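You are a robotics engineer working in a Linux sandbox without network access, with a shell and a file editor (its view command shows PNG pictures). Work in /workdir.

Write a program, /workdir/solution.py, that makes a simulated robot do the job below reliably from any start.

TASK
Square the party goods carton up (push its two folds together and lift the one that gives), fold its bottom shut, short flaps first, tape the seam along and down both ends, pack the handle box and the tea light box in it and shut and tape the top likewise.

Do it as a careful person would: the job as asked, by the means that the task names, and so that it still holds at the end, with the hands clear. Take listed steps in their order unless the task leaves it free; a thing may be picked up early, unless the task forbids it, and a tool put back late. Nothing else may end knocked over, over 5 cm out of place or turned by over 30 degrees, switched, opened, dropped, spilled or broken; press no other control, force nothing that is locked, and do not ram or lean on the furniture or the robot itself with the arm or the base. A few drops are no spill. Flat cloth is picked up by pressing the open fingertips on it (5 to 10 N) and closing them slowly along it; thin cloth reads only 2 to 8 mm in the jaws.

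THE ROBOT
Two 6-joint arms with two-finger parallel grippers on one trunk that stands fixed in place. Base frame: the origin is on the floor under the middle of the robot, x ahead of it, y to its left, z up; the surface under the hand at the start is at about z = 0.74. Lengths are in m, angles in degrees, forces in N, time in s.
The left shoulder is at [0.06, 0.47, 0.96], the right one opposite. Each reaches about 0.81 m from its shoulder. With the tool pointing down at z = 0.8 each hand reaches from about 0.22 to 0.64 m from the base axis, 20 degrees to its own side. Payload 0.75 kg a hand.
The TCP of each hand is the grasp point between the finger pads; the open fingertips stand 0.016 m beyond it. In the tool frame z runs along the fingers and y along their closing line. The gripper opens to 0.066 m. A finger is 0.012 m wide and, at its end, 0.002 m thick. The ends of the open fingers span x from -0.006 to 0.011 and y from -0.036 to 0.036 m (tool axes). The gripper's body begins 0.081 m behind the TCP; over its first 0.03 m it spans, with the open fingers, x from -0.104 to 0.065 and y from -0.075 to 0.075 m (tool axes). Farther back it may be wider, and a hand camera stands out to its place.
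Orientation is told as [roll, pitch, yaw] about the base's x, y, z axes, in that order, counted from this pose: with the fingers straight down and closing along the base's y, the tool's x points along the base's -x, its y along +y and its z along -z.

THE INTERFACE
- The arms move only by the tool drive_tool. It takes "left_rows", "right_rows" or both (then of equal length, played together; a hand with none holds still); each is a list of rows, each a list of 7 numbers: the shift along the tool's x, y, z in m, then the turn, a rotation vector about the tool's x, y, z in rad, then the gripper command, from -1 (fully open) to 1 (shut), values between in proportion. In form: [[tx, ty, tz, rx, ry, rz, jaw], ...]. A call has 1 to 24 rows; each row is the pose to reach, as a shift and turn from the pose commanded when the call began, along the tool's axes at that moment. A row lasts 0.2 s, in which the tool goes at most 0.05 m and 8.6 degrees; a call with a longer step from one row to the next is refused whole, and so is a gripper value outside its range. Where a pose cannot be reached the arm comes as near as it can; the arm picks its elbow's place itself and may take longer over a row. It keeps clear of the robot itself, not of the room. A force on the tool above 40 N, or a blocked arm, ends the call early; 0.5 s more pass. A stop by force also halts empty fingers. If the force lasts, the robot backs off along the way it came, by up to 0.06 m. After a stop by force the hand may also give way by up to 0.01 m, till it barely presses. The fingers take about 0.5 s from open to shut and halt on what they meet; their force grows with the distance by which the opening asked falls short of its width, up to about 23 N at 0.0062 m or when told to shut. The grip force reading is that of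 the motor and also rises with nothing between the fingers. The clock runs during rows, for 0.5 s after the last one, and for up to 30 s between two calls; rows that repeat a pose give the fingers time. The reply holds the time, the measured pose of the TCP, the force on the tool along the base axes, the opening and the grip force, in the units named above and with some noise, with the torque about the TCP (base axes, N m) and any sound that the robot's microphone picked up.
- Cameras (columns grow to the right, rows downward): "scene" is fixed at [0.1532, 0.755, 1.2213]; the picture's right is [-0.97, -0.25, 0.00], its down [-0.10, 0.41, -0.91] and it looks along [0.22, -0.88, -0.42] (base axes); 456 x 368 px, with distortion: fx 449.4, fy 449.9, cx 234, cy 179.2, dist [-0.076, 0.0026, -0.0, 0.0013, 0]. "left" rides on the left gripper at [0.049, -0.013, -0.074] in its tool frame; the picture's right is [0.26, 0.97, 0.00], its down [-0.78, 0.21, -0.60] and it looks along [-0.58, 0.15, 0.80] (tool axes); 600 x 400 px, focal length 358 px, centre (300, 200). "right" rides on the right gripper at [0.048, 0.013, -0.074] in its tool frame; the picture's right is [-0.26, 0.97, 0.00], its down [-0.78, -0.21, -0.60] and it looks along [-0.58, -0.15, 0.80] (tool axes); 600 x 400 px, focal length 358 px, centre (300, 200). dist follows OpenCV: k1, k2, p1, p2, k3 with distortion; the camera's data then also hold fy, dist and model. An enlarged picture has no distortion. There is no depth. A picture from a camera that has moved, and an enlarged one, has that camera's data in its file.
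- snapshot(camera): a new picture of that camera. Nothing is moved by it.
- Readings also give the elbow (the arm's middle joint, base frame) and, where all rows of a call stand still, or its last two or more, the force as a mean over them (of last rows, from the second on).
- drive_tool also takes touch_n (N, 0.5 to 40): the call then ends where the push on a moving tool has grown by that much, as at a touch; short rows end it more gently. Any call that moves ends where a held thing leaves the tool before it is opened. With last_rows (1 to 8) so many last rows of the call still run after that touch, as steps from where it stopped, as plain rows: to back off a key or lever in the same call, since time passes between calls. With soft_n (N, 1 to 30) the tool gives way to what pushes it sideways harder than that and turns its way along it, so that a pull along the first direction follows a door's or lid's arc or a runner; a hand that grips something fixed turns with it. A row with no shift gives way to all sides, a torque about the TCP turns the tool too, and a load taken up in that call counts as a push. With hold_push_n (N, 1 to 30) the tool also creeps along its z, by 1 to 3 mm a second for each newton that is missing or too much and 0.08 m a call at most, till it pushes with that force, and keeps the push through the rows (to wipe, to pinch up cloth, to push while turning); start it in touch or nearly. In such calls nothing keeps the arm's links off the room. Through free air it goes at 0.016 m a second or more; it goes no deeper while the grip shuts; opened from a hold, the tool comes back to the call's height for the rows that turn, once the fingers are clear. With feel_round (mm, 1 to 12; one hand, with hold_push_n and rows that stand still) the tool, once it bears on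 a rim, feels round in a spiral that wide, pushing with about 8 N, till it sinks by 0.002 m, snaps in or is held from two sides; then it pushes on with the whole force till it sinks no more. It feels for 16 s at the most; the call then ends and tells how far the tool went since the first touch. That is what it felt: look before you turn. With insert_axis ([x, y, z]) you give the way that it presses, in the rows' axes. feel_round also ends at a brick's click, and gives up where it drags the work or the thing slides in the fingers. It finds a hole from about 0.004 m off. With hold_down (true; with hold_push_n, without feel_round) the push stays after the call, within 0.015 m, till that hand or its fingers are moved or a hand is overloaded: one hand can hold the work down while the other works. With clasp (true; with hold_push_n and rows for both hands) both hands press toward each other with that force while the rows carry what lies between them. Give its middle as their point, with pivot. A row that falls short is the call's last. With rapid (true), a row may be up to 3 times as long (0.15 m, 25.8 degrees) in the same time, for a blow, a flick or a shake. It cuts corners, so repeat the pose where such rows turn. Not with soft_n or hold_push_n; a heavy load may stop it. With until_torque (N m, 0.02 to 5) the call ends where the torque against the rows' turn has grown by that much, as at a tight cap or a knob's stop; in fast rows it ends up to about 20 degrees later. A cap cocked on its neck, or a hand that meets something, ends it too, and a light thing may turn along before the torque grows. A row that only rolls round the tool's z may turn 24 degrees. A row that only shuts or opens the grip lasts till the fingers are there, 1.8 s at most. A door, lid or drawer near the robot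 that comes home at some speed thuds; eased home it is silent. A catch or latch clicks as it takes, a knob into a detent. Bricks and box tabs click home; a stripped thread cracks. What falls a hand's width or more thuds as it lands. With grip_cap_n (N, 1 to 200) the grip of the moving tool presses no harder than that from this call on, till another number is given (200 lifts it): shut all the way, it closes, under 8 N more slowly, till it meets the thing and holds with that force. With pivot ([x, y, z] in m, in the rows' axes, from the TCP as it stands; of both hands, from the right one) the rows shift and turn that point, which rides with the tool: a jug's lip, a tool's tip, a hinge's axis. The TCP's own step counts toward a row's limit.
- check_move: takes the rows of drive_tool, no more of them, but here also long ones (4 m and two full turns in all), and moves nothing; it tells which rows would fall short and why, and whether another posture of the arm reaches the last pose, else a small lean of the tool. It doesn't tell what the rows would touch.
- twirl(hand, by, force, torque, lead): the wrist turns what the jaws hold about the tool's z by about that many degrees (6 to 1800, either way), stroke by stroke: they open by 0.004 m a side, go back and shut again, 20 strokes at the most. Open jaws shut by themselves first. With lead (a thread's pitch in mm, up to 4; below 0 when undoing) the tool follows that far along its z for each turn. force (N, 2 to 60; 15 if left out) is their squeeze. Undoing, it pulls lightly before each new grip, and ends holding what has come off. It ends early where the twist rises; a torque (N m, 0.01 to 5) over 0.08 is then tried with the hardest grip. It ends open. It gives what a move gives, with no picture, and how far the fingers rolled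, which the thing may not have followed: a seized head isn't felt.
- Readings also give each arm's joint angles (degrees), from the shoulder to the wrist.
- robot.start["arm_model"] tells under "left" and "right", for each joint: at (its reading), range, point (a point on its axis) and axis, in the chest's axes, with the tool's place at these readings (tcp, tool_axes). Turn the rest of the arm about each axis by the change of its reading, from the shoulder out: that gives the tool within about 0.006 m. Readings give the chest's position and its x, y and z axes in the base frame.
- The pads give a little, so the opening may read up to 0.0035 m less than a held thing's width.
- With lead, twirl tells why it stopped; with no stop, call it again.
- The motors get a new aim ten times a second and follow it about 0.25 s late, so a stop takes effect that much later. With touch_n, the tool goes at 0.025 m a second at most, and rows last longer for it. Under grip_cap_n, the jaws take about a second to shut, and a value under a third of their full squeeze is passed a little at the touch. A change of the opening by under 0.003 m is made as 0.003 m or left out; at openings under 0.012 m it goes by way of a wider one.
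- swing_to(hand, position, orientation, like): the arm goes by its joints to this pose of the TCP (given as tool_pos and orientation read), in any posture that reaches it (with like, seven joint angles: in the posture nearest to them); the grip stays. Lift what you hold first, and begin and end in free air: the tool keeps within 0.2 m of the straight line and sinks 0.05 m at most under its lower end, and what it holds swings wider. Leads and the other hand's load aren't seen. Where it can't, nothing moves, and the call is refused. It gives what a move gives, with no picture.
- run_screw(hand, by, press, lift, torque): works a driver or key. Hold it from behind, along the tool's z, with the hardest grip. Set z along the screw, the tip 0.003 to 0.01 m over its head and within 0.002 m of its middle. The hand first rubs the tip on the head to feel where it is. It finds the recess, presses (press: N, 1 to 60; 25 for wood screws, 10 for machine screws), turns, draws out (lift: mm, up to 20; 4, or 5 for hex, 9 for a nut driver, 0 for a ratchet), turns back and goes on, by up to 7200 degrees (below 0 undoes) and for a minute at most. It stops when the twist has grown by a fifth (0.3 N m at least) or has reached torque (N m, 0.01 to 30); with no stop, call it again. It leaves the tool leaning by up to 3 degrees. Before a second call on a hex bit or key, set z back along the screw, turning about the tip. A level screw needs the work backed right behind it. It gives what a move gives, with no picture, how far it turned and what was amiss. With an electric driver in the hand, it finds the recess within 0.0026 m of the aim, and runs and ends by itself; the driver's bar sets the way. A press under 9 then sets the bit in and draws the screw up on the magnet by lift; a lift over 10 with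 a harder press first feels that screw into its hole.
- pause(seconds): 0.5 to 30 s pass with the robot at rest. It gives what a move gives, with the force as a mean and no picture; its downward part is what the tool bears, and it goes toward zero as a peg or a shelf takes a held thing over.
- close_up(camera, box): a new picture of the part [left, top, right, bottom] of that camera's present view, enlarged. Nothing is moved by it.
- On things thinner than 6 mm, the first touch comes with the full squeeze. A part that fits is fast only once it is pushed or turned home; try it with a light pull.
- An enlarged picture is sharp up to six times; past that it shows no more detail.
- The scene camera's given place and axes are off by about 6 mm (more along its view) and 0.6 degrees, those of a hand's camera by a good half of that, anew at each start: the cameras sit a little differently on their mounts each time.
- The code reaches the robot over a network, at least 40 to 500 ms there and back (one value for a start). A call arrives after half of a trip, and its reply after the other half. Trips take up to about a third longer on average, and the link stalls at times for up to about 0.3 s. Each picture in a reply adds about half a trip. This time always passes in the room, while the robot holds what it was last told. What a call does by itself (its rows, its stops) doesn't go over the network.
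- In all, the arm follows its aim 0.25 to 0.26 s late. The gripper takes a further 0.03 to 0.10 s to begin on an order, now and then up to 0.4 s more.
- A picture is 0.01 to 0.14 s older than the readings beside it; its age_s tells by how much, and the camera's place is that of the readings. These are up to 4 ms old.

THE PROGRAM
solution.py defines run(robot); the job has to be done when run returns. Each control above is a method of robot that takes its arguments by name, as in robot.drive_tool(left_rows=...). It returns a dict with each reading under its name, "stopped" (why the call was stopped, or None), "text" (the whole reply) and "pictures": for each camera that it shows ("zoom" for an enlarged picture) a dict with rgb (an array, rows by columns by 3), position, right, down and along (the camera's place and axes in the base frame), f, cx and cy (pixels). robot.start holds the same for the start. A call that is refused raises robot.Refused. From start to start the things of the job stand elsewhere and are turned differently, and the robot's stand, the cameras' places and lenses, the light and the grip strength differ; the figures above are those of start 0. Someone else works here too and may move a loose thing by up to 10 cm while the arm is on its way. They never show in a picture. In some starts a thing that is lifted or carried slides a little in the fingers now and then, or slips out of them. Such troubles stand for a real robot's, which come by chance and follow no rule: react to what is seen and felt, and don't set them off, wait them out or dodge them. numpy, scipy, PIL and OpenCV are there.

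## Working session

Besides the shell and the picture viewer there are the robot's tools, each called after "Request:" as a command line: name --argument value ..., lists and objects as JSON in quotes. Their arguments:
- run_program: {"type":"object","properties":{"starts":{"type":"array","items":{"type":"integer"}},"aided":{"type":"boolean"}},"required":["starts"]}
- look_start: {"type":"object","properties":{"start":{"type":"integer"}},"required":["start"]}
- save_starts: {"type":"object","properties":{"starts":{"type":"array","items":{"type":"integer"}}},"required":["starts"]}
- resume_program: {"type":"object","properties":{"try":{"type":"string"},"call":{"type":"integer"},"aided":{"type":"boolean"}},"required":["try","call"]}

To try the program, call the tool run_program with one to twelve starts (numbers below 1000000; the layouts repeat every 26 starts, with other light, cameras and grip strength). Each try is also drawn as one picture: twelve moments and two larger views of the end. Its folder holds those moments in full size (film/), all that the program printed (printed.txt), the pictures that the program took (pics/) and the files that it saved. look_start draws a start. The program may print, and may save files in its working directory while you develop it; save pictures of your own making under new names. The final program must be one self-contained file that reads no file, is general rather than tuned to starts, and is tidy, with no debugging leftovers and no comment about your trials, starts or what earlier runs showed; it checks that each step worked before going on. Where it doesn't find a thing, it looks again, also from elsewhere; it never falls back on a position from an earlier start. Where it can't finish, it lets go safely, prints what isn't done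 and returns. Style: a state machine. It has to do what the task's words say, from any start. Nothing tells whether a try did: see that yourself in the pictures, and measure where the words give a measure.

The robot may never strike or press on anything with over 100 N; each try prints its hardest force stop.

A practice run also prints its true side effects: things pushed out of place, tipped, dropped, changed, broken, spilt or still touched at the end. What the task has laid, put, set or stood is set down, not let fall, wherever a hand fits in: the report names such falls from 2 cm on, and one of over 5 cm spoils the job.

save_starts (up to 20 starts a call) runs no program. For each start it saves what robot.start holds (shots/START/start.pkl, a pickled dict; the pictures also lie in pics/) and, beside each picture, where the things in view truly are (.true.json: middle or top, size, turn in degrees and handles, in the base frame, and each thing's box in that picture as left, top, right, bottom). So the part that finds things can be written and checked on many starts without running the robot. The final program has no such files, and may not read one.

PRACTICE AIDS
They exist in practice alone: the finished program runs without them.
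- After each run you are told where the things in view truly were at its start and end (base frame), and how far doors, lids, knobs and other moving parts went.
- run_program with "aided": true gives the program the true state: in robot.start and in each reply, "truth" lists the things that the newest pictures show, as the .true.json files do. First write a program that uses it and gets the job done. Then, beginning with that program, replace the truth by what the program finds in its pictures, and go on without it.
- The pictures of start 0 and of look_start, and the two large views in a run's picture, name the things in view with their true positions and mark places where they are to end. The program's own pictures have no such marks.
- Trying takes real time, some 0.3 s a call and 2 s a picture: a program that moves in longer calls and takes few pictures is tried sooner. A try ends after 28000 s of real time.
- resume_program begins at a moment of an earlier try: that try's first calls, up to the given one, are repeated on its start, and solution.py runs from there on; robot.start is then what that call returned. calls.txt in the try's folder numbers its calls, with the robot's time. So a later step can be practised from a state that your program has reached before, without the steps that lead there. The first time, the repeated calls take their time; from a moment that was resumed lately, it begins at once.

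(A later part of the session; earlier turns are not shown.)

```bash
cd /workdir; sed -n 150,478p src/f_job.py
```

```text
            return "square_up"
        if self.work.drag(self.carton, goal, {"left": 0.07, "right": -0.2}):
            self.carton = goal
            return "place_blank"
        nearer = Place(min(self.carton.x, goal.x), goal.y, self.carton.yaw)
        if self.work.drag(self.carton, nearer, {"right": BLANK_MIDDLE}):
            self.carton = nearer
            return "place_blank"
        raise Trouble("the flat carton is out of reach")

    # ------------------------------------------------------------------------ shaping the carton

    def square_up(self):
        self.work.raise_fold(self.carton, OPENINGS[(self.visited("square_up") - 1) % len(OPENINGS)])
        return "stand_up"

    def stand_up(self):
        """Rolls the opened carton off its side, so that it stands with its bottom up."""
        opening = self.see_lying()
        if opening < 45:
            return "place_blank"
        self.done.add("square the carton up")
        middle = Place(*self.carton.point(-HALF_WIDTH * cosd(opening))[:2], self.carton.yaw)
        self.work.roll(middle, WORK["bottom"], STAND_UP)
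        self.carton = WORK["bottom"]
        return "check_standing"

    def check_standing(self):
        stands = self.see(self.carton.point(z=TABLE + 0.1), lambda: self.eyes.stands(self.carton))
        return "break_short_flaps" if stands else "stand_up"

    def break_creases(self, flaps, goal):
        """Bends a pair of flaps in and notes whether they were felt to give; tells whether they jammed."""
        fresh = not self.bends[self.end, flaps.wall] and self.visits[self.end, "missed"] < 2
        self.visits[self.end, "missed"] += fresh
        held_back = self.work.bend_flaps(flaps, self.carton, goal, RIM[self.end], fresh)
        self.visits[self.end, "missed"] = 0
        self.bends[self.end, flaps.wall] += (held_back < GIVEN) + (held_back < JAMMED or self.end == "bottom")
        self.carton = goal
        return held_back > JAMMED

    def broken(self, flaps, angle):
        """Whether flaps that are seen to lean in by angle are past their first resistance."""
        return self.bends[self.end, flaps.wall] >= (2 if angle > 10 else 4)

    def break_short_flaps(self):
        """Gets the carton square, to where both hands work on it, and its short flaps past their first resistance."""
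        seen = self.see_standing(UPRIGHT, *[BROKEN] * (self.visited("break_short_flaps") > 1))
        if not self.steer_to(WORK[self.end], seen, 0.07):
            return "break_short_flaps"
        if self.broken(SHORT_FLAPS, seen.short_flaps[1]):
            return "crease_short_flaps"
        jammed = self.break_creases(SHORT_FLAPS, WORK[self.end])
        return "spread_long_flaps" if jammed and self.end == "top" else "break_short_flaps"

    def crease_short_flaps(self):
        self.work.crease_short_flaps(self.carton, RIM[self.end])
        self.bends[self.end, "down"] += 1
        return "check_short_flaps"

    def check_short_flaps(self):
        """The short flaps have to be seen to stay down, or to have been felt twice against their walls."""
        self.carton, down = self.see(self.carton.point(z=RIM[self.end] - 0.06),
                                     lambda: self.eyes.short_flaps(self.carton, self.end))
        return "turn_for_taping" if self.bends[self.end, "down"] >= (1 if down else 2) else "crease_short_flaps"

    def steer_to(self, goal, seen, within):
        """Takes the carton to goal, by a long flap while these stand up; tells whether it was there already.

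        The hands truly lie a little off their readings, so each further go aims past the goal by what the last missed.
        """
        aim, goes = self.steered.pop(goal, (goal, 0))
        miss, within = vec(*goal) - seen.place, within * (1 + 0.15 * goes)
        if math.hypot(*miss[:2]) < within and abs(miss[2]) < 400 * within:
            return True
        if goes:
            aim = Place(*(vec(*goal) + np.clip(vec(*aim) - goal + 0.7 * miss, -MOST_PAST, MOST_PAST)))
        if self.bends[self.end, LONG_FLAPS.wall]:
            self.work.roll(seen.place, aim, CARRY_LEVEL[self.end])
        else:
            self.work.steer(seen.place, aim, RIM[self.end])
        self.carton, self.steered[goal] = aim, (aim, goes + 1)
        return False

    def turn_for_taping(self):
        """Turns the seam's line toward the robot and takes the long flaps past their first resistance."""
        bends = self.bends[self.end, LONG_FLAPS.wall]
        seen = self.see_standing(CREASED, *[AJAR, SPRUNG] * (bends > 0), *[CLOSED] * bool(self.rips[self.end]))
        self.bends[self.end, LONG_FLAPS.wall] = max(bends, int(max(seen.long_flaps) > 22))
        if not self.steer_to(TAPING[self.end], seen, 0.04 if self.rips[self.end] else 0.025):
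            return "turn_for_taping"
        if self.stiff:
            return "force_long_flap"
        if self.broken(LONG_FLAPS, min(seen.long_flaps)):
            self.folding_order = HANDS if seen.long_flaps[1] > seen.long_flaps[0] + 4 else HANDS[::-1]
            return "fold_long_flaps"
        self.break_creases(LONG_FLAPS, TAPING[self.end])
        self.stiff = list(self.work.resisted)
        return "turn_for_taping"

    def force_long_flap(self):
        self.work.force_long_flap(self.stiff.pop(), self.carton, RIM[self.end])
        self.bends[self.end, LONG_FLAPS.wall] += 2
        return "turn_for_taping"

    def fold_long_flaps(self):
        """Should this fail, either flap may still be too stiff."""
        before, self.stiff = self.carton, list(HANDS)
        self.work.shut_long_flaps(before, RIM[self.end], self.folding_order)
        if self.see_standing(CLOSED, SPRUNG, hands=("right",)).place.distance(before) > 0.045:
            raise Trouble("the carton has slid away under the hands")
        if not self.eyes.seam_closed(self.carton, self.end):
            raise Trouble("a long flap has escaped the hand")
        self.done.add(f"fold the {self.end} shut")
        self.stiff = []
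        return "take_gun"

    # ------------------------------------------------------------------------ taping

    def take_gun(self):
        """The gun's home is where it was found, or where someone else has since moved it."""
        work, self.after_gun = self.gun_work, "take_gun"
        self.see_gun()
        if self.gun_side != HUB_UP:
            raise Trouble("the tape gun does not lie with its hub up")
        self.gun, trim = work.hover(self.gun, HUB_UP, work.upright)
        if not self.gun_fell and (self.taping is None or self.gun.distance(self.gun_home) > 0.05):
            self.gun_home = self.gun
        self.done.discard("put the tape gun back")
        self.taping = Taping(self.arms, self.eyes, self.carton, self.end, self.rips[self.end])
        work.take(self.gun, trim)
        work.carry_out(self.gun)
        work.lying, self.gun, self.after_gun = None, self.gun_home, "check_tape"
        return "tape_far_end"

    def tape_far_end(self):
        """Tapes up the far wall and on to the seam, till the tape holds the flaps for the left hand."""
        taping = self.taping
        taping.line_up()
        taping.wall("far", taping.far_wall)
        taping.over_far_edge()
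        if not taping.rips["top"] and taping.rips["far"] <= 3:
            raise Trouble("the tape has not stuck on the seam")
        return "tape_seam"

    def tape_seam(self):
        self.work.lift_left()
        self.work.watch_from_left(self.carton, TOP[self.end])
        self.taping.watch(self.eyes.roller_on_top)
        self.taping.roll_to(0.025, self.eyes.roller_on_top)
        self.work.steady(self.carton, TOP[self.end])
        self.taping.roll_to(0.085)
        return "tape_near_end"

    def tape_near_end(self):
        self.taping.off_near_edge()
        self.taping.wall("near", self.taping.near_wall)
        self.taping.cut()
        self.work.lift_left()
        return "return_gun"

    def return_gun(self):
        """Lays the gun down at its home; should that fail, it is laid in the open, to be slid home from there."""
        spot, self.gun = self.gun, in_the_open(self.gun_home, self.gun_home.yaw)
        self.gun_work.carry_back(spot)
        self.gun_work.put_back(spot, self.taping.roller)
        self.gun = spot
        return "check_gun_home"

    def gun_at(self, place):
        return self.gun.distance(place) < 0.03 and abs(wrap(self.gun.yaw - place.yaw)) < 15

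    def check_gun_home(self):
        if self.visited("fetch_gun") >= MOST_FETCHES:
            return self.after_gun
        self.see_gun()
        if self.gun_side != HUB_UP or not self.gun_at(self.gun_home):
            return "fetch_gun"
        return "gun_is_home"

    def fetch_gun(self):
        """Makes one move toward getting the gun home. The look from afar is rough, so it looks from close by first."""
        work, side = self.gun_work, self.gun_side
        if side == ON_EDGE:
            work.tip_over(self.gun)
            return "check_gun_home"
        goal = self.gun_home if side == HUB_UP else in_the_open(self.gun_home, self.gun_home.yaw + 180)
        if side == HUB_DOWN and self.gun.distance(goal) < 0.06 and abs(wrap(self.gun.yaw - goal.yaw)) < 40:
            work.turn_over(*work.hover(self.gun._replace(yaw=self.gun.yaw % 360), side, work.upright))
            return "check_gun_home"
        grasp = work.sliding_grasp(self.gun)
        if grasp:
            self.gun, trim = work.hover(self.gun, side, grasp)
            if side == HUB_UP and self.gun_at(goal):
                self.arms.move(right=grasp(self.gun, 0.16))
                return "gun_is_home"
        if grasp and work.sliding_grasp(self.gun):
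            work.slide(self.gun, trim, grasp, goal)
            self.gun = goal
        else:
            work.draw_out(self.gun)
        return "check_gun_home"

    def gun_is_home(self):
        self.done.add("put the tape gun back")
        self.gun_fell = False
        return self.after_gun

    def see_bare_ends(self):
        """The end walls that lack tape; where they cannot be seen, those on which too little was heard to stick."""
        for rise in (0, 0.04):
            self.work.watch_ends(self.carton, TOP[self.end] + rise)
            with contextlib.suppress(Unseen):
                return self.eyes.bare_ends(self.carton, self.end)
        return [wall for wall in END_WALLS if self.rips[self.end][wall] < 3]

    def check_tape(self):
        """The flaps have to lie flat, and the tape has to be seen along the seam and down both ends."""
        rips, flat = self.rips[self.end], min(self.see_standing(CLOSED, SPRUNG).long_flaps) > 70
        print("rips", dict(rips))  # DEV
        if rips["near"]:
            bare = self.see_bare_ends()
            for wall in bare:
                print("bare", wall)  # DEV
                rips[wall] = min(rips[wall], 1)
            self.work.watch_from_left(self.carton, TOP[self.end])
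            with contextlib.suppress(Unseen):
                if self.eyes.bare_seam(self.carton, self.end) < 0.008:
                    flat = True
                    if not bare:
                        self.done.add(f"tape the {self.end}")
        if not flat:
            self.done.discard(f"fold the {self.end} shut")
        if f"tape the {self.end}" not in self.done and self.visited("check_tape") < MOST_PASSES:
            return "turn_for_taping"
        return "turn_over" if flat and self.end == "bottom" else None

    # ------------------------------------------------------------------------ packing

    def turn_over(self):
        self.work.roll(self.see_standing(CLOSED, SPRUNG).place, TURNED_OVER, TURN_OVER)
        self.carton = TURNED_OVER
        return "check_turned"

    def check_turned(self):
        if self.see(self.carton.point(z=RIM["bottom"] - 0.06), lambda: self.eyes.tape_on_top(self.carton)):
            return "turn_over"
        self.end = "top"
        return "spread_long_flaps"

    def spread_long_flaps(self):
        """The carton has stood on these flaps, and one that leans in bars the short flaps' way."""
        if not self.steer_to(TURNED_OVER, self.see_standing(UPRIGHT), 0.05):
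            return "spread_long_flaps"
        self.work.bend_flaps(SPREADING, self.carton, TURNED_OVER, RIM["top"], fresh=False)
        self.carton = TURNED_OVER
        return "turn_back"

    def turn_back(self):
        if not self.steer_to(WORK["top"], self.see_standing(UPRIGHT), 0.015):
            return "turn_back"
        return "pack" if self.to_pack() else "break_short_flaps"

    def pack(self):
        name = self.to_pack()[0]
        carton, place = self.see_standing(UPRIGHT).place, self.see_box(name)
        self.visits[self.end, name] += 1
        grasp = packing_grasp(name, place, DOUBT) or (self.visited(name) < 3 and packing_grasp(name, place))
        if not grasp:
            self.park(name)
            self.visits[self.end, name] = 0
            return "pack"
        self.box_work.pick(name, place, grasp)
        self.box_work.pack(carton, PACKING_LEAN if len(self.to_pack()) == 2 else -PACKING_LEAN)
        return "check_packed"

    def check_packed(self):
        name = self.to_pack()[0]
        self.box_work.look_into(self.carton)
        if self.eyes.packed(name, self.carton):
            self.done.add("pack the " + name)
        return "pack" if self.to_pack() else "break_short_flaps"

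    # ------------------------------------------------------------------------ when something goes wrong

    def free_hands(self):
        """Sets down what the hands hold, but for a gun that is already over the carton, and lifts them clear.

        While the right hand is still to take the gun, the left one stays on the flaps and renews its press.
        """
        self.box_work.set_down()
        self.gun_work.lay_down()
        if self.failed in FETCHING_STATES and self.after_gun == "take_gun":
            self.work.press()
            self.arms.retreat(("right",))
        elif self.failed not in GUN_STATES or not holds_gun(self.arms):
            self.arms.retreat()
        elif self.failed != "return_gun":
            self.taping.withdraw()
            self.arms.retreat(("left",))

    def recover(self):
        """Frees the hands and names the state that takes the failed one up again."""
        self.free_hands()
        if self.failed in GUN_STATES and holds_gun(self.arms):
            return "return_gun"
        if self.failed in GUN_STATES + FETCHING_STATES:
            self.gun_fell = True
            return "check_gun_home"
        return RESUMING.get(self.failed, self.failed)

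    def give_up(self):
        with contextlib.suppress(Trouble):
            self.free_hands()
        if self.failed in GUN_STATES and holds_gun(self.arms):
            self.return_gun()
        self.arms.retreat()
        return None


GUN_STATES = ("tape_far_end", "tape_seam", "tape_near_end", "return_gun")
FETCHING_STATES = ("take_gun", "check_gun_home", "fetch_gun")
RESUMING = {"square_up": "place_blank", "stand_up": "check_standing", "crease_short_flaps": "check_short_flaps",
            "force_long_flap": "turn_for_taping", "fold_long_flaps": "turn_for_taping", "turn_over": "check_turned",
            "pack": "check_packed"}


def run(robot):
    Job(robot).run()
```

```bash
cd /workdir; grep -n -- "-54 \|-38 -3" runs/169_start246/tape.txt | cut -c1-150 | head -40; echo; grep -- "-54 \|-38 -3" runs/169_start239/tape.txt | cut -c1-150 | head -40; ls runs/169_start246 | grep roller_ahead | head -30 | tr '\n' ' '; cat vt.py | head -60
```

```text
2:[225] (-156 -54 3) side -2 read (-156 1 -48) est (-156 1)  T-0.23 w22.4 
3:[227] (-102 -54 -5) side -16 read (-123 0 -49) est (-123 -0)  T0.91 w22.1 
4:[229] (-101 -38 -3) side -13 read (-121 2 -48) est (-121 -1)  T0.72 w22.1 
11:[240] (-156 -54 3) side -3 read (-156 0 -44) est (-156 -8)  T-0.19 w21.6  snap
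12:[242] (-102 -54 -5) side -8 read (-123 5 -48) est (-123 9)  T0.92 w22.1 
13:[244] (-101 -38 -3) side -4 read (-119 10 -48) est (-119 11)  T0.61 w22.1 
57:[385] (-156 -54 3) side -5 read (-156 -2 -48) est (-156 -2)  T-0.21 w22.6 
58:[387] (-102 -54 -5) side -17 read (-123 -1 -54) est (-123 -0)  T0.95 w22.1 
59:[389] (-101 -38 -3) side -13 read (-122 2 -53) est (-122 -2)  T0.73 w22.1 
105:[528] (-156 -54 3) side -2 read (-155 1 -53) est (-155 1)  T-0.20 w21.8 
106:[530] (-102 -54 -5) side -19 read (-126 -2 -56) est (-126 0)  T0.96 w22.1 
107:[532] (-102 -38 -3) side -17 read (-122 -1 -51) est (-122 -2)  T0.59 w22.1 
152:[669] (-156 -54 3) side -2 read (-155 2 -46) est (-155 2)  T-0.04 w21.8 
153:[671] (-102 -54 -5) side -18 read (-121 -2 -50) est (-121 -0)  T0.87 w21.8 
154:[673] (-101 -38 -3) side -17 read (-119 -0 -45) est (-119 -0)  T0.70 w22.1 
199:[993] (-156 -54 3) side -7 read (-156 -4 -51) est (-156 -4)  T-0.17 w22.4 
200:[995] (-102 -54 -5) side -13 read (-122 2 -55) est (-122 -1)  T0.94 w22.1 
201:[997] (-101 -54 -5) side -5 read (-117 9 -67) est (-117 -3)  T0.69 w22.4 
202:[999] (-98 -38 -3) side 0 read (-116 16 -53) est (-116 -0)  T0.43 w22.4 
203:[1001] (-92 -38 -3) side 3 read (-113 20 -53) est (-113 1)  T0.55 w22.6 
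204:[1003] (-87 -38 -3) side 3 read (-112 22 -51) est (-112 1)  T0.71 w22.6  rip

[269] (-156 -54 3) side -3 read (-155 2 -56) est (-155 2)  T0.11 w21.8 
[271] (-102 -54 -5) side -17 read (-127 1 -55) est (-127 -0)  T1.07 w22.4  rip
[273] (-103 -38 -3) side -14 read (-126 1 -44) est (-126 -3)  T0.93 w22.4  rip
[599] (-156 -54 3) side -4 read (-156 -4 -52) est (-156 -4)  T-0.27 w21.8 
[601] (-102 -54 -5) side -14 read (-124 -0 -54) est (-124 1)  T1.09 w22.1 
[603] (-103 -38 -3) side -12 read (-123 2 -53) est (-123 0)  T0.78 w22.4 
[752] (-156 -54 3) side -3 read (-154 -0 -45) est (-154 -0)  T-0.28 w21.8 
[754] (-102 -54 -5) side -20 read (-124 -3 -49) est (-124 2)  T0.94 w21.8 
[756] (-101 -38 -3) side -21 read (-122 -2 -49) est (-122 1)  T0.61 w21.8 
[767] (-156 -54 3) side -7 read (-155 -4 -45) est (-155 -7)  T-0.13 w21.8 
[769] (-102 -54 -5) side -10 read (-121 6 -49) est (-121 10)  T0.95 w21.8 
[771] (-101 -38 -3) side -8 read (-121 10 -50) est (-121 12)  T0.76 w21.8 
[786] (-156 -54 3) side -8 read (-157 -6 -45) est (-157 -16)  T-0.27 w21.8 
[788] (-102 -54 -5) side -25 read (-125 -9 -49) est (-125 -10)  T0.88 w21.8 
[790] (-101 -38 -3) side -25 read (-122 -8 -49) est (-122 -10)  T0.62 w21.8 
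[801] (-156 -54 3) side -1 read (-154 3 -45) est (-154 -6)  T-0.26 w21.8 
[803] (-102 -54 -5) side 7 read (-123 18 -52) est (-123 16)  T0.95 w21.8 
[805] (-101 -38 -3) side 13 read (-121 27 -45) est (-121 25)  T0.55 w21.8 
[908] (-156 -54 3) side -4 read (-156 -1 -43) est (-156 -1)  T-0.27 w21.8 
[910] (-102 -54 -5) side -15 read (-123 1 -47) est (-123 0)  T0.80 w21.8 
[912] (-100 -38 -3) side -13 read (-121 3 -45) est (-121 -0)  T0.51 w21.8 
[914] (-94 -38 -3) side -11 read (-118 6 -45) est (-118 1)  T0.57 w22.1 
[1058] (-156 -54 3) side -6 read (-154 -4 -52) est (-154 -4)  T-0.21 w21.8 
[1060] (-102 -54 -5) side -12 read (-125 3 -55) est (-125 -0)  T1.07 w22.1  rip
[1062] (-103 -38 -3) side -8 read (-122 8 -55) est (-122 -0)  T0.54 w22.4 
[1064] (-98 -38 -3) side -4 read (-118 12 -54) est (-118 -0)  T0.55 w22.4 
look_1000_roller_ahead.pkl look_1002_roller_ahead.pkl look_1004_roller_ahead.pkl look_1006_roller_ahead.pkl look_1008_roller_ahead.pkl look_1014_roller_ahead.pkl look_1019_roller_ahead.pkl look_1021_roller_ahead.pkl look_1023_roller_ahead.pkl look_1025_roller_ahead.pkl look_226_roller_ahead.pkl look_228_roller_ahead.pkl look_230_roller_ahead.pkl look_232_roller_ahead.pkl look_234_roller_ahead.pkl look_236_roller_ahead.pkl look_241_roller_ahead.pkl look_243_roller_ahead.pkl look_245_roller_ahead.pkl look_247_roller_ahead.pkl look_249_roller_ahead.pkl look_253_roller_ahead.pkl look_258_roller_ahead.pkl look_260_roller_ahead.pkl look_262_roller_ahead.pkl look_264_roller_ahead.pkl look_386_roller_ahead.pkl look_388_roller_ahead.pkl look_390_roller_ahead.pkl look_392_roller_ahead.pkl import sys,time; sys.path.insert(0,'/workdir')
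from looks import *
exec(open('/workdir/src/a_base.py').read()+open('/workdir/src/b_eyes.py').read())
np.set_printoptions(precision=3,suppress=True,linewidth=200)
def views_of(d,cams=('left','right','scene')):
    return [View(d['pictures'][c], vec(*d['hands'][c][0]) if c!='scene' else None) for c in cams if c in d['pictures']]
PAL=dict(mat=(0,160,0),card=(200,160,110),tape=(255,200,0),orange=(255,80,0),purple=(170,0,255),blue=(0,90,255),light=(255,255,255),dark=(40,40,40))
def classes(v): return sum(s[...,None]*np.array(PAL[k]) for k,s in v.shares.items())
def overlay(v,model,values,corr,crop=True):
    faces=placed(model,values); edges=edge_spots(faces,np.ptp(faces[:, 0], axis=0).max()/60)
    keep,n,off,sharp=find_outline(v,v.evidence(model.colours),faces,edges,corr,6)
    px=v.project(spots(faces,edges[0][keep],edges[1][keep]),corr)
    im=cv2.resize(np.clip((v.rgb/255)**0.7*255,0,255).astype(np.uint8),None,fx=3,fy=3,interpolation=cv2.INTER_CUBIC)
    for p,o,s in zip(px,off,sharp):
        cv2.circle(im,tuple(int(x) for x in p*3+1.5),2,(0,255,255) if s and abs(o)<2.5 else (255,0,0) if abs(o)>=2.5 else (255,255,255),-1)
    if crop and len(px):
        c=(px.min(0)+px.max(0))/2*3; h=max(np.ptp(px,axis=0).max()*3*0.6,90)
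        im=cv2.getRectSubPix(im,(int(2*h),int(1.6*h)),tuple(float(x) for x in c))
    return im
def true_standing(d,near):
    t=d['truth']
    if 'carton' not in d['fresh'] or 'carton back wall' not in d['fresh']: return None
    c=(vec(*t['carton']['centre'])+vec(*t['carton back wall']['centre']))/2
    return vec(c[0],c[1],near+wrap(t['carton']['yaw']-near,180))
class Replay(Eyes):
    def __init__(self,d):
        class A:
            def pose(s,h): return Pose(*d['hands'][h])
            def links(s,h):
                pose=s.pose(h); q=posture(h,pose,-30)
                if q is None or globals().get('NOARM'): return np.array([SHOULDER[h]-5*UP])
                e=SHOULDER[h]+rot_z(-SIDE[h]*q[0])@rot_y(q[1]+ELBOW_OFFSET)@UP*UPPER_ARM; J=[SHOULDER[h],e,pose.p-HAND*pose.R[:,2],pose.p]
                return np.concatenate([np.linspace(a,b,12) for a,b in zip(J,J[1:])])
            def width(s,h): return d['hands'][h][2]
            def call(s,tool,camera): return dict(pictures=d['pictures'])
        Eyes.__init__(self,A()); self.d=d; self.last=[]
        if 'mounts' in d: self.mounts=copy.deepcopy(d['mounts'])
        self.astride=d.get('astride')
    def look(self,cameras=('left','right','scene')): self.V=Eyes.look(self,[c for c in cameras if c in self.d['pictures']]); return self.V
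    def locate(self,name,model,views,starts,slack=(0.03,0.03,12),least=0,**k):
        F=[fit(model,views,s,vec(*slack),**k) for s in starts]; i=int(np.argmax([f.support for f in F])); self.all=F
        self.last.append((model,views,starts[i],F[i])); return F[i]
    def again(self):
        d=self.d; return getattr(self,d['kind'])(*[Place(*a[2]) if isinstance(a,tuple) and len(a)==3 and isinstance(a[0],str) and a[0]=='@' else a for a in d['args']],**d['options'])
    def info(self,i=-1):
        m,V,s,f=self.last[i]
        return 'sup %.2f %s spr %s rot %s sw %s ds %s'%(f.support,[int(x) for x in f.edges],(f.spread[:3]*(1e3,1e3,1)).round(1),np.degrees(np.linalg.norm(f.corrections[:,:3],axis=1)).round(1),f.corrections[:,6].round(1),((f.values-s)[:3]*(1e3,1e3,1)).round(0))
    def pics(self,i=-1):
        m,V,s,f=self.last[i]; return [(overlay(v,m,f.values,c),self.d['file']) for v,c in zip(V,f.corrections)]
def err(p,t,period=360): return '%5.1f %5.1f %5.1f'%((p[0]-t[0])*1e3,(p[1]-t[1])*1e3,wrap(p[2]-t[2],period))
def true_gun(d):
    if 'blue tape gun' not in d['truth']: return (0,0,0)
    g=d['truth']['blue tape gun']; return (*Place(*g["handles"][0][:2], g["yaw"]).point(0.13, 0.0265)[:2], g["yaw"])
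def true_of(d,n,add=0): t=d['truth'][n]; return (*t['centre'][:2],t['yaw']+add)
def true_roller(d):
    g = d['truth']["blue tape gun"]; hand = Pose(*d['hands']['right'])
    h = vec(*g["handles"][0]); dd = unit(vec(*g["centre"]) - h)
    y = -unit(hand.R[:, 1] - dd * (hand.R[:, 1] @ dd)); a = math.degrees(math.atan2(0.017, 0.0935))
    return h + 0.235 * (dd * cosd(a) - y * sind(a)) - 0.0335 * (y * cosd(a) + dd * sind(a))
```

```bash
cd /workdir; grep -v "^ *sup\|^$" runs/169_start240/log.txt | tail -62 | cut -c1-190; echo ======; grep -v "^$" runs/169_start250/log.txt | tail -52 | cut -c1-190
```

```text
   [453] gun_below (610 -545 -144.7) sup 0.56 0.24
   [457] gun_below (608 -548 -144.5) sup 0.62 0.62
   !! ('the tape gun is not in the hand',) [('fetch_gun', 2419), ('slide', 1805), ('grip_handle', 1755), ('check_gun', 1679)]
fetch_gun: the tape gun is not in the hand
== [459] bottom recover t=797
   left [0.3013 0.3002 1.1959] [25.4, -14.3, 0.0, 80.5, 14.9, 103.6, -49.6] [-0.2, 0.0, 0.8] 0.0658
   right [ 0.6732 -0.4662  0.7744] [-0.8, 56.0, 0.0, 55.9, 4.6, 52.8, 141.4] [-11.6, 0.8, 1.5] 0.0447
== [468] bottom check_gun_home t=815
   [471] gun side 2 (609 -556 -146.2) sup 0.84 0.88 0.88
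== [471] bottom fetch_gun t=820
   [476] gun_below (610 -546 -147.5) sup 0.64 0.68
== [483] bottom check_gun_home t=849
   [486] gun UNSEEN sup 0.16 0.17 0.30
   [489] gun UNSEEN sup 0.05 0.09 0.09
   [492] gun side 2 (429 -471 -160.5) sup 0.44 0.84 0.90
== [492] bottom fetch_gun t=865
   [499] gun_below (407 -476 198.2) sup 0.92 0.94
   [503] gun_below (407 -480 198.4) sup 0.93 0.93
   !! ('stopped in row 12 (right hand): the held thing left the tool',) [('fetch_gun', 2410), ('turn_over', 1823), ('take', 1762), ('drive', 322)]
fetch_gun: stopped in row 12 (right hand): the held thing left the tool
== [506] bottom recover t=892
   left [0.3013 0.3002 1.1959] [25.4, -14.3, 0.0, 80.5, 14.9, 103.6, -49.6] [0.5, 0.3, -0.6] 0.0658
   right [ 0.4976 -0.4205  0.8851] [7.2, 30.2, 0.0, 81.2, -1.8, 80.7, -10.6] [-2.9, 0.4, -2.1] 0.0
== [512] bottom check_gun_home t=901
== [512] bottom check_tape t=901
   [516] standing (372 -128 165.1) skew -2 short [89. 86.] long [89. 88.] |  sup 0.91 0.86 0.90
rips {'far': 4, 'top': 12, 'near': 5}
      marks [94 95 94 93 92 93 93 93 93 93 93 93 94 93 91 76 19] [18 17 18 19 17 15 15 15 18 17 10  5  2  4  2  5  4]
   [519] bare_ends ['far'] sup 0.89
bare far
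      seam -2 1.2 0.30
   [521] bare_seam 0.0 sup 0.76 0.75 0.77
== [521] bottom turn_for_taping t=912
   [526] standing (373 -127 165.2) skew -2 short [89. 88.] long [87. 88.] |  sup 0.76 0.76 0.86 0.91 0.76
== [526] bottom fold_long_flaps t=920
   [541] standing (368 -140 163.6) skew -1 short [88. 87.] long [88. 90.] |  sup 0.83 0.77 0.83
      seam -2 -0.3 0.03
   [542] seam_closed True sup 0.76 0.70 0.37
== [542] bottom take_gun t=952
   [545] gun side 2 (432 -490 -160.6) sup 0.64 0.75 0.77
   !! ('the tape gun does not lie with its hub up',) [('take_gun', 2346)]
take_gun: the tape gun does not lie with its hub up
== [545] bottom recover t=958
   left [ 0.2902 -0.1072  0.9681] [73.8, 39.8, 0.0, 52.4, -19.5, 64.0, 43.2] [-0.3, -2.1, 24.5] 0.0658
   right [ 0.321  -0.1746  1.0815] [55.4, 10.7, 0.0, 73.4, -14.0, 101.9, 107.8] [-4.2, -5.7, -3.1] 0.066
== [548] bottom check_gun_home t=968
== [548] bottom take_gun t=968
   [551] gun side 2 (431 -489 -160.8) sup 0.60 0.66 0.66
   !! ('the tape gun does not lie with its hub up',) [('take_gun', 2346)]
take_gun: the tape gun does not lie with its hub up
== [551] bottom recover t=973
   left [ 0.2903 -0.107   0.9682] [73.8, 39.8, 0.0, 52.5, -19.6, 64.0, 43.1] [-1.4, 0.5, 23.7] 0.0658
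   right [ 0.3241 -0.1938  1.0819] [53.5, 7.8, 0.0, 77.4, -14.2, 100.2, 106.3] [-2.8, -4.8, -2.0] 0.066
== [554] bottom check_gun_home t=983
== [554] bottom take_gun t=983
   [557] gun side 2 (431 -489 -160.8) sup 0.60 0.68 0.71
   !! ('the tape gun does not lie with its hub up',) [('take_gun', 2346)]
take_gun: the tape gun does not lie with its hub up
== [557] bottom recover t=988
   left [ 0.2904 -0.1069  0.9682] [73.8, 39.8, 0.0, 52.5, -19.6, 64.0, 43.2] [-0.9, 0.2, 23.4] 0.0658
   right [ 0.3224 -0.192   1.0808] [53.9, 7.8, 0.0, 77.5, -14.2, 100.2, 106.7] [-4.3, -5.6, -3.6] 0.066
END bottom recover ['tape the bottom', 'pack the handle box', 'pack the tea light box', 'fold the top shut', 'tape the top', 'put the tape gun back']
======
== [703] top recover t=1191
   left [0.3009 0.2996 1.196 ] [25.6, -14.4, 0.0, 80.6, 14.7, 103.5, -49.6] [0.1, -0.1, -0.1] 0.0661
   right [ 0.3235 -0.779   0.8165] [-39.4, 22.7, 0.0, 112.1, -30.7, 44.4, -106.4] [4.5, -3.1, -3.6] 0.0658
== [710] top check_gun_home t=1202
   [713] gun side 1 (290 -811 -7.4) sup 0.33 0.54 0.65
== [713] top fetch_gun t=1207
   !! ('stopped in row 23 (right hand): the force on the tool passed its limit at 44 N (the readings are from after the stop)',) [('fetch_gun', 2406), ('tip_over', 1817), ('drive', 322)]
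fetch_gun: stopped in row 23 (right hand): the force on the tool passed its limit at 44 N (the readings are from after the stop)
== [715] top recover t=1222
   left [0.301  0.2999 1.1959] [25.6, -14.4, 0.0, 80.6, 14.6, 103.5, -49.6] [-0.1, 0.4, 0.4] 0.0661
   right [ 0.3204 -0.7789  0.817 ] [-39.4, 22.4, 0.0, 112.7, -31.6, 44.4, -105.7] [5.6, -3.4, -3.3] 0.0658
== [722] top check_gun_home t=1233
   [725] gun side 1 (288 -817 -4.8) sup 0.25 0.54 0.55
== [725] top fetch_gun t=1238
   !! ('stopped in row 22 (right hand): the force on the tool passed its limit at 45 N (the readings are from after the stop)',) [('fetch_gun', 2406), ('tip_over', 1817), ('drive', 322)]
fetch_gun: stopped in row 22 (right hand): the force on the tool passed its limit at 45 N (the readings are from after the stop)
== [728] top recover t=1252
   left [0.3009 0.2994 1.1964] [25.4, -14.4, 0.0, 80.5, 15.0, 103.5, -49.6] [0.1, -0.8, 0.4] 0.0661
   right [ 0.304  -0.7812  0.8195] [-41.4, 21.3, 0.0, 113.7, -30.6, 45.4, -112.6] [5.8, -3.8, -3.8] 0.0658
== [735] top check_gun_home t=1264
   [738] gun side 1 (284 -828 -3.3) sup 0.29 0.53 0.60
== [738] top fetch_gun t=1269
   !! ('stopped in row 22 (right hand): the force on the tool passed its limit at 43 N (the readings are from after the stop)',) [('fetch_gun', 2406), ('tip_over', 1817), ('drive', 322)]
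fetch_gun: stopped in row 22 (right hand): the force on the tool passed its limit at 43 N (the readings are from after the stop)
== [741] top recover t=1283
   left [0.301  0.2998 1.1965] [25.5, -14.4, 0.0, 80.4, 15.0, 103.6, -49.6] [-0.7, -1.2, -0.5] 0.0661
   right [ 0.3064 -0.7835  0.8209] [-41.4, 21.4, 0.0, 113.4, -30.6, 45.2, -116.3] [4.3, -3.6, -0.4] 0.0661
== [748] top check_gun_home t=1295
   [752] gun side 1 (281 -804 0.8) sup 0.35 0.54 0.61
== [752] top fetch_gun t=1301
   !! ('stopped in row 24 (right hand): the force on the tool passed its limit at 42 N (the readings are from after the stop)',) [('fetch_gun', 2406), ('tip_over', 1817), ('drive', 322)]
fetch_gun: stopped in row 24 (right hand): the force on the tool passed its limit at 42 N (the readings are from after the stop)
== [755] top recover t=1316
   left [0.3015 0.2997 1.1951] [25.4, -14.5, 0.0, 80.9, 15.0, 103.2, -49.6] [1.3, 0.3, -0.5] 0.0661
   right [ 0.3076 -0.7854  0.8226] [-40.4, 21.1, 0.0, 114.2, -34.7, 44.3, -115.9] [4.5, -1.6, 2.9] 0.0661
== [762] top check_gun_home t=1328
   [765] gun side 1 (298 -818 -4.5) sup 0.26 0.58 0.60
== [765] top fetch_gun t=1333
   !! ('stopped in row 22 (right hand): the force on the tool passed its limit at 40 N (the readings are from after the stop)',) [('fetch_gun', 2406), ('tip_over', 1817), ('drive', 322)]
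fetch_gun: stopped in row 22 (right hand): the force on the tool passed its limit at 40 N (the readings are from after the stop)
== [768] top recover t=1347
   left [0.3007 0.2996 1.1962] [25.5, -14.5, 0.0, 80.6, 15.0, 103.5, -49.4] [-0.3, -0.5, -0.7] 0.0661
   right [ 0.3149 -0.781   0.8222] [-40.6, 21.4, 0.0, 112.7, -29.6, 45.1, -111.9] [4.5, -4.4, -2.9] 0.0658
== [775] top check_gun_home t=1358
== [775] top check_tape t=1358
   [779] standing (398 -111 165.1) skew 1 short [88. 87.] long [88. 89.] |  sup 0.96 0.92 0.96
rips {'far': 5, 'top': 12, 'near': 5}
      marks [75 71 78 79 77 76 74 73 70 70 69 70 67 65 63 62 61] [41 45 41 40 40 35 34 38 34 36 39 37 31 34 39 45 46]
   [782] bare_ends [] sup 0.92
      seam -0 0.0 0.30
   [784] bare_seam 0.0 sup 0.88 0.88 0.87
END top None ['put the tape gun back']
```

```bash
cd /workdir; grep -v "^$" runs/169_start240/log.txt | grep -n "return_gun\|gun side\|gun_below\|!!\|right \[\|gun UNSEEN" | head -60 | cut -c1-200; echo =====;  grep -v "^$" runs/169_start250/log.txt | grep -n "return_gun\|gun side\|gun_below\|!!\|right \[\|gun UNSEEN" | head -40 | cut -c1-200; ls runs/169_start250 | grep "gun" | tr '\n' ' '; ls runs/169_start240 | grep "gun" | tr '\n' ' '
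```

```text
2:   [3] gun side 0 (525 -471 -0.4) sup 0.86
54:   [207] gun side 0 (528 -463 -0.2) sup 0.77
55:   [212] gun_below (527 -465 -0.7) sup 0.95 0.95
97:== [303] bottom return_gun t=483
98:   !! ('stopped in row 14 (right hand): the held thing left the tool',) [('return_gun', 2386), ('carry_back', 1846), ('drive', 322)]
99:return_gun: stopped in row 14 (right hand): the held thing left the tool
102:   right [ 0.3699 -0.3704  1.2106] [2.6, -21.7, 0.0, 90.8, 25.5, 82.2, -77.0] [1.6, 0.0, 2.5] 0.0
104:   [313] gun side 2 (634 -541 -125.2) sup 0.73 0.74 0.93
105:   [316] gun side 2 (618 -526 -124.8) sup 0.93 0.93 0.95
107:   [320] gun_below (610 -531 -126.2) sup 0.59 0.60
108:   !! ('the tape gun is not in the hand',) [('fetch_gun', 2419), ('slide', 1805), ('grip_handle', 1755), ('check_gun', 1679)]
112:   right [ 0.6475 -0.434   0.7742] [2.0, 52.2, 0.0, 63.2, 5.7, 52.0, 125.3] [-5.9, -1.2, 1.8] 0.0442
114:   [334] gun side 2 (613 -531 -127.4) sup 0.94 0.94 0.95
116:   [338] gun_below (609 -533 -128.8) sup 0.61 0.61
117:   !! ('the tape gun is not in the hand',) [('fetch_gun', 2419), ('slide', 1805), ('grip_handle', 1755), ('check_gun', 1679)]
121:   right [ 0.651  -0.4363  0.769 ] [1.8, 53.2, 0.0, 62.2, 5.5, 51.7, 128.0] [-7.7, 0.8, 1.1] 0.0421
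123:   [352] gun side 2 (614 -534 -128.6) sup 0.94 0.95 0.95
125:   [357] gun_below (610 -535 -129.9) sup 0.55 0.55
126:   !! ('the tape gun is not in the hand',) [('fetch_gun', 2419), ('slide', 1805), ('grip_handle', 1755), ('check_gun', 1679)]
130:   right [ 0.6531 -0.4423  0.7717] [1.1, 53.4, 0.0, 61.3, 5.8, 52.4, 128.2] [-10.8, 0.5, 2.8] 0.0437
132:   [371] gun side 2 (616 -538 -131.3) sup 0.78 0.78 0.80
134:   [375] gun_below (611 -537 -132.5) sup 0.58 0.58
135:   !! ('the tape gun is not in the hand',) [('fetch_gun', 2419), ('slide', 1805), ('grip_handle', 1755), ('check_gun', 1679)]
139:   right [ 0.6594 -0.4462  0.7728] [0.8, 54.1, 0.0, 59.8, 5.5, 52.5, 130.6] [-9.5, 0.0, 1.9] 0.045
141:   [389] gun side 2 (609 -545 -134.9) sup 0.82 0.82 0.83
143:   [394] gun_below (611 -540 -136.9) sup 0.83 0.83
144:   !! ('the tape gun is not in the hand',) [('fetch_gun', 2419), ('slide', 1805), ('grip_handle', 1755), ('check_gun', 1679)]
148:   right [ 0.6632 -0.4494  0.7735] [0.7, 54.3, 0.0, 59.4, 5.0, 51.8, 135.1] [-8.7, -0.5, 3.3] 0.0439
150:   [408] gun side 2 (615 -542 -137.9) sup 0.90 0.90 0.91
152:   [412] gun_below (612 -542 -138.9) sup 0.83 0.84
153:   !! ('the tape gun is not in the hand',) [('fetch_gun', 2419), ('slide', 1805), ('grip_handle', 1755), ('check_gun', 1679)]
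157:   right [ 0.6686 -0.4537  0.7724] [0.2, 55.4, 0.0, 57.5, 5.4, 52.3, 136.6] [-6.9, 0.2, 3.3] 0.0439
159:   [426] gun side 2 (615 -545 -140.1) sup 0.91 0.92 0.93
161:   [433] gun_below (609 -545 -141.5) sup 0.59 0.59
162:   !! ('the tape gun is not in the hand',) [('fetch_gun', 2419), ('slide', 1805), ('grip_handle', 1755), ('check_gun', 1679)]
166:   right [ 0.6678 -0.4618  0.7753] [-0.6, 55.0, 0.0, 57.7, 5.2, 52.6, 138.0] [-11.5, -0.1, 1.5] 0.0455
168:   [447] gun side 2 (592 -560 -145.1) sup 0.90 0.90 0.92
170:   [453] gun_below (610 -545 -144.7) sup 0.56 0.24
171:   [457] gun_below (608 -548 -144.5) sup 0.62 0.62
172:   !! ('the tape gun is not in the hand',) [('fetch_gun', 2419), ('slide', 1805), ('grip_handle', 1755), ('check_gun', 1679)]
176:   right [ 0.6732 -0.4662  0.7744] [-0.8, 56.0, 0.0, 55.9, 4.6, 52.8, 141.4] [-11.6, 0.8, 1.5] 0.0447
178:   [471] gun side 2 (609 -556 -146.2) sup 0.84 0.88 0.88
180:   [476] gun_below (610 -546 -147.5) sup 0.64 0.68
182:   [486] gun UNSEEN sup 0.16 0.17 0.30
183:   [489] gun UNSEEN sup 0.05 0.09 0.09
184:   [492] gun side 2 (429 -471 -160.5) sup 0.44 0.84 0.90
186:   [499] gun_below (407 -476 198.2) sup 0.92 0.94
187:   [503] gun_below (407 -480 198.4) sup 0.93 0.93
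188:   !! ('stopped in row 12 (right hand): the held thing left the tool',) [('fetch_gun', 2410), ('turn_over', 1823), ('take', 1762), ('drive', 322)]
192:   right [ 0.4976 -0.4205  0.8851] [7.2, 30.2, 0.0, 81.2, -1.8, 80.7, -10.6] [-2.9, 0.4, -2.1] 0.0
209:   [545] gun side 2 (432 -490 -160.6) sup 0.64 0.75 0.77
210:   !! ('the tape gun does not lie with its hub up',) [('take_gun', 2346)]
214:   right [ 0.321  -0.1746  1.0815] [55.4, 10.7, 0.0, 73.4, -14.0, 101.9, 107.8] [-4.2, -5.7, -3.1] 0.066
217:   [551] gun side 2 (431 -489 -160.8) sup 0.60 0.66 0.66
218:   !! ('the tape gun does not lie with its hub up',) [('take_gun', 2346)]
222:   right [ 0.3241 -0.1938  1.0819] [53.5, 7.8, 0.0, 77.4, -14.2, 100.2, 106.3] [-2.8, -4.8, -2.0] 0.066
225:   [557] gun side 2 (431 -489 -160.8) sup 0.60 0.68 0.71
226:   !! ('the tape gun does not lie with its hub up',) [('take_gun', 2346)]
230:   right [ 0.3224 -0.192   1.0808] [53.9, 7.8, 0.0, 77.5, -14.2, 100.2, 106.7] [-4.3, -5.6, -3.6] 0.066
=====
2:   [3] gun side 0 (560 -611 0.5) sup 0.83
26:   !! ('stopped in row 8 (right hand): the arm was blocked (hand on something outside)',) [('stand_up', 2245), ('roll', 1215), ('drive', 322)]
57:   [219] gun side 0 (555 -612 -0.3) sup 0.86
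58:   [223] gun_below (562 -609 -0.8) sup 0.93 0.93
102:== [315] bottom return_gun t=486
104:   [327] gun side 0 (538 -612 1.2) sup 0.81
173:   [553] gun side 0 (543 -610 0.9) sup 0.88
174:   [557] gun_below (549 -607 -0.3) sup 0.93 0.93
220:== [656] top return_gun t=1046
221:   !! ('stopped in row 4 (right hand): the held thing left the tool',) [('return_gun', 2387), ('put_back', 1775), ('drive', 322)]
222:return_gun: stopped in row 4 (right hand): the held thing left the tool
225:   right [ 0.4996 -0.6362  0.9815] [-24.1, 11.3, 0.0, 92.9, 9.6, 58.1, 153.0] [-0.9, 1.7, -1.1] 0.0
227:   [671] gun side 1 (462 -650 1.8) sup 0.51 0.62 0.65
228:   [674] gun side 1 (541 -666 -44.9) sup 0.50 0.55 0.64
231:   [680] gun side 1 (427 -686 -21.2) sup 0.47 0.71 0.79
232:   [683] gun side 1 (492 -723 -48.4) sup 0.50 0.53 0.61
235:   [689] gun side 1 (380 -721 -42.7) sup 0.50 0.72 0.81
238:   [695] gun side 1 (330 -778 -39.1) sup 0.72 0.75 0.75
241:   [701] gun side 1 (297 -816 -5.2) sup 0.25 0.57 0.60
243:   !! ('stopped in row 23 (right hand): the force on the tool passed its limit at 49 N (the readings are from after the stop)',) [('fetch_gun', 2406), ('tip_over', 1817), ('drive', 322)]
247:   right [ 0.3235 -0.779   0.8165] [-39.4, 22.7, 0.0, 112.1, -30.7, 44.4, -106.4] [4.5, -3.1, -3.6] 0.0658
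249:   [713] gun side 1 (290 -811 -7.4) sup 0.33 0.54 0.65
251:   !! ('stopped in row 23 (right hand): the force on the tool passed its limit at 44 N (the readings are from after the stop)',) [('fetch_gun', 2406), ('tip_over', 1817), ('drive', 322)]
255:   right [ 0.3204 -0.7789  0.817 ] [-39.4, 22.4, 0.0, 112.7, -31.6, 44.4, -105.7] [5.6, -3.4, -3.3] 0.0658
257:   [725] gun side 1 (288 -817 -4.8) sup 0.25 0.54 0.55
259:   !! ('stopped in row 22 (right hand): the force on the tool passed its limit at 45 N (the readings are from after the stop)',) [('fetch_gun', 2406), ('tip_over', 1817), ('drive', 322)]
263:   right [ 0.304  -0.7812  0.8195] [-41.4, 21.3, 0.0, 113.7, -30.6, 45.4, -112.6] [5.8, -3.8, -3.8] 0.0658
265:   [738] gun side 1 (284 -828 -3.3) sup 0.29 0.53 0.60
267:   !! ('stopped in row 22 (right hand): the force on the tool passed its limit at 43 N (the readings are from after the stop)',) [('fetch_gun', 2406), ('tip_over', 1817), ('drive', 322)]
271:   right [ 0.3064 -0.7835  0.8209] [-41.4, 21.4, 0.0, 113.4, -30.6, 45.2, -116.3] [4.3, -3.6, -0.4] 0.0661
273:   [752] gun side 1 (281 -804 0.8) sup 0.35 0.54 0.61
275:   !! ('stopped in row 24 (right hand): the force on the tool passed its limit at 42 N (the readings are from after the stop)',) [('fetch_gun', 2406), ('tip_over', 1817), ('drive', 322)]
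279:   right [ 0.3076 -0.7854  0.8226] [-40.4, 21.1, 0.0, 114.2, -34.7, 44.3, -115.9] [4.5, -1.6, 2.9] 0.0661
281:   [765] gun side 1 (298 -818 -4.5) sup 0.26 0.58 0.60
283:   !! ('stopped in row 22 (right hand): the force on the tool passed its limit at 40 N (the readings are from after the stop)',) [('fetch_gun', 2406), ('tip_over', 1817), ('drive', 322)]
287:   right [ 0.3149 -0.781   0.8222] [-40.6, 21.4, 0.0, 112.7, -29.6, 45.1, -111.9] [4.5, -4.4, -2.9] 0.0658
at_216_take_gun.pkl at_315_return_gun.pkl at_324_check_gun_home.pkl at_327_gun_is_home.pkl at_550_take_gun.pkl at_656_return_gun.pkl at_668_check_gun_home.pkl at_674_fetch_gun.pkl at_677_check_gun_home.pkl at_683_fetch_gun.pkl at_686_check_gun_home.pkl at_689_fetch_gun.pkl at_692_check_gun_home.pkl at_695_fetch_gun.pkl at_698_check_gun_home.pkl at_701_fetch_gun.pkl at_710_check_gun_home.pkl at_713_fetch_gun.pkl at_722_check_gun_home.pkl at_725_fetch_gun.pkl at_735_check_gun_home.pkl at_738_fetch_gun.pkl at_748_check_gun_home.pkl at_752_fetch_gun.pkl at_762_check_gun_home.pkl at_765_fetch_gun.pkl at_775_check_gun_home.pkl look_003_gun.pkl look_219_gun.pkl look_223_gun_below.pkl look_327_gun.pkl look_553_gun.pkl look_557_gun_below.pkl look_671_gun.pkl look_674_gun.pkl look_680_gun.pkl look_683_gun.pkl look_689_gun.pkl look_695_gun.pkl look_701_gun.pkl look_713_gun.pkl look_725_gun.pkl look_738_gun.pkl look_752_gun.pkl look_765_gun.pkl at_204_take_gun.pkl at_303_return_gun.pkl at_310_check_gun_home.pkl at_316_fetch_gun.pkl at_331_check_gun_home.pkl at_334_fetch_gun.pkl at_349_check_gun_home.pkl at_352_fetch_gun.pkl at_368_check_gun_home.pkl at_371_fetch_gun.pkl at_386_check_gun_home.pkl at_389_fetch_gun.pkl at_405_check_gun_home.pkl at_408_fetch_gun.pkl at_423_check_gun_home.pkl at_426_fetch_gun.pkl at_444_check_gun_home.pkl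 at_447_fetch_gun.pkl at_468_check_gun_home.pkl at_471_fetch_gun.pkl at_483_check_gun_home.pkl at_492_fetch_gun.pkl at_512_check_gun_home.pkl at_542_take_gun.pkl at_548_check_gun_home.pkl at_548_take_gun.pkl at_554_check_gun_home.pkl at_554_take_gun.pkl look_003_gun.pkl look_207_gun.pkl look_212_gun_below.pkl look_313_gun.pkl look_316_gun.pkl look_320_gun_below.pkl look_334_gun.pkl look_338_gun_below.pkl look_352_gun.pkl look_357_gun_below.pkl look_371_gun.pkl look_375_gun_below.pkl look_389_gun.pkl look_394_gun_below.pkl look_408_gun.pkl look_412_gun_below.pkl look_426_gun.pkl look_433_gun_below.pkl look_447_gun.pkl look_453_gun_below.pkl look_457_gun_below.pkl look_471_gun.pkl look_476_gun_below.pkl look_486_gun.pkl look_489_gun.pkl look_492_gun.pkl look_499_gun_below.pkl look_503_gun_below.pkl look_545_gun.pkl look_551_gun.pkl look_557_gun.pkl 
```

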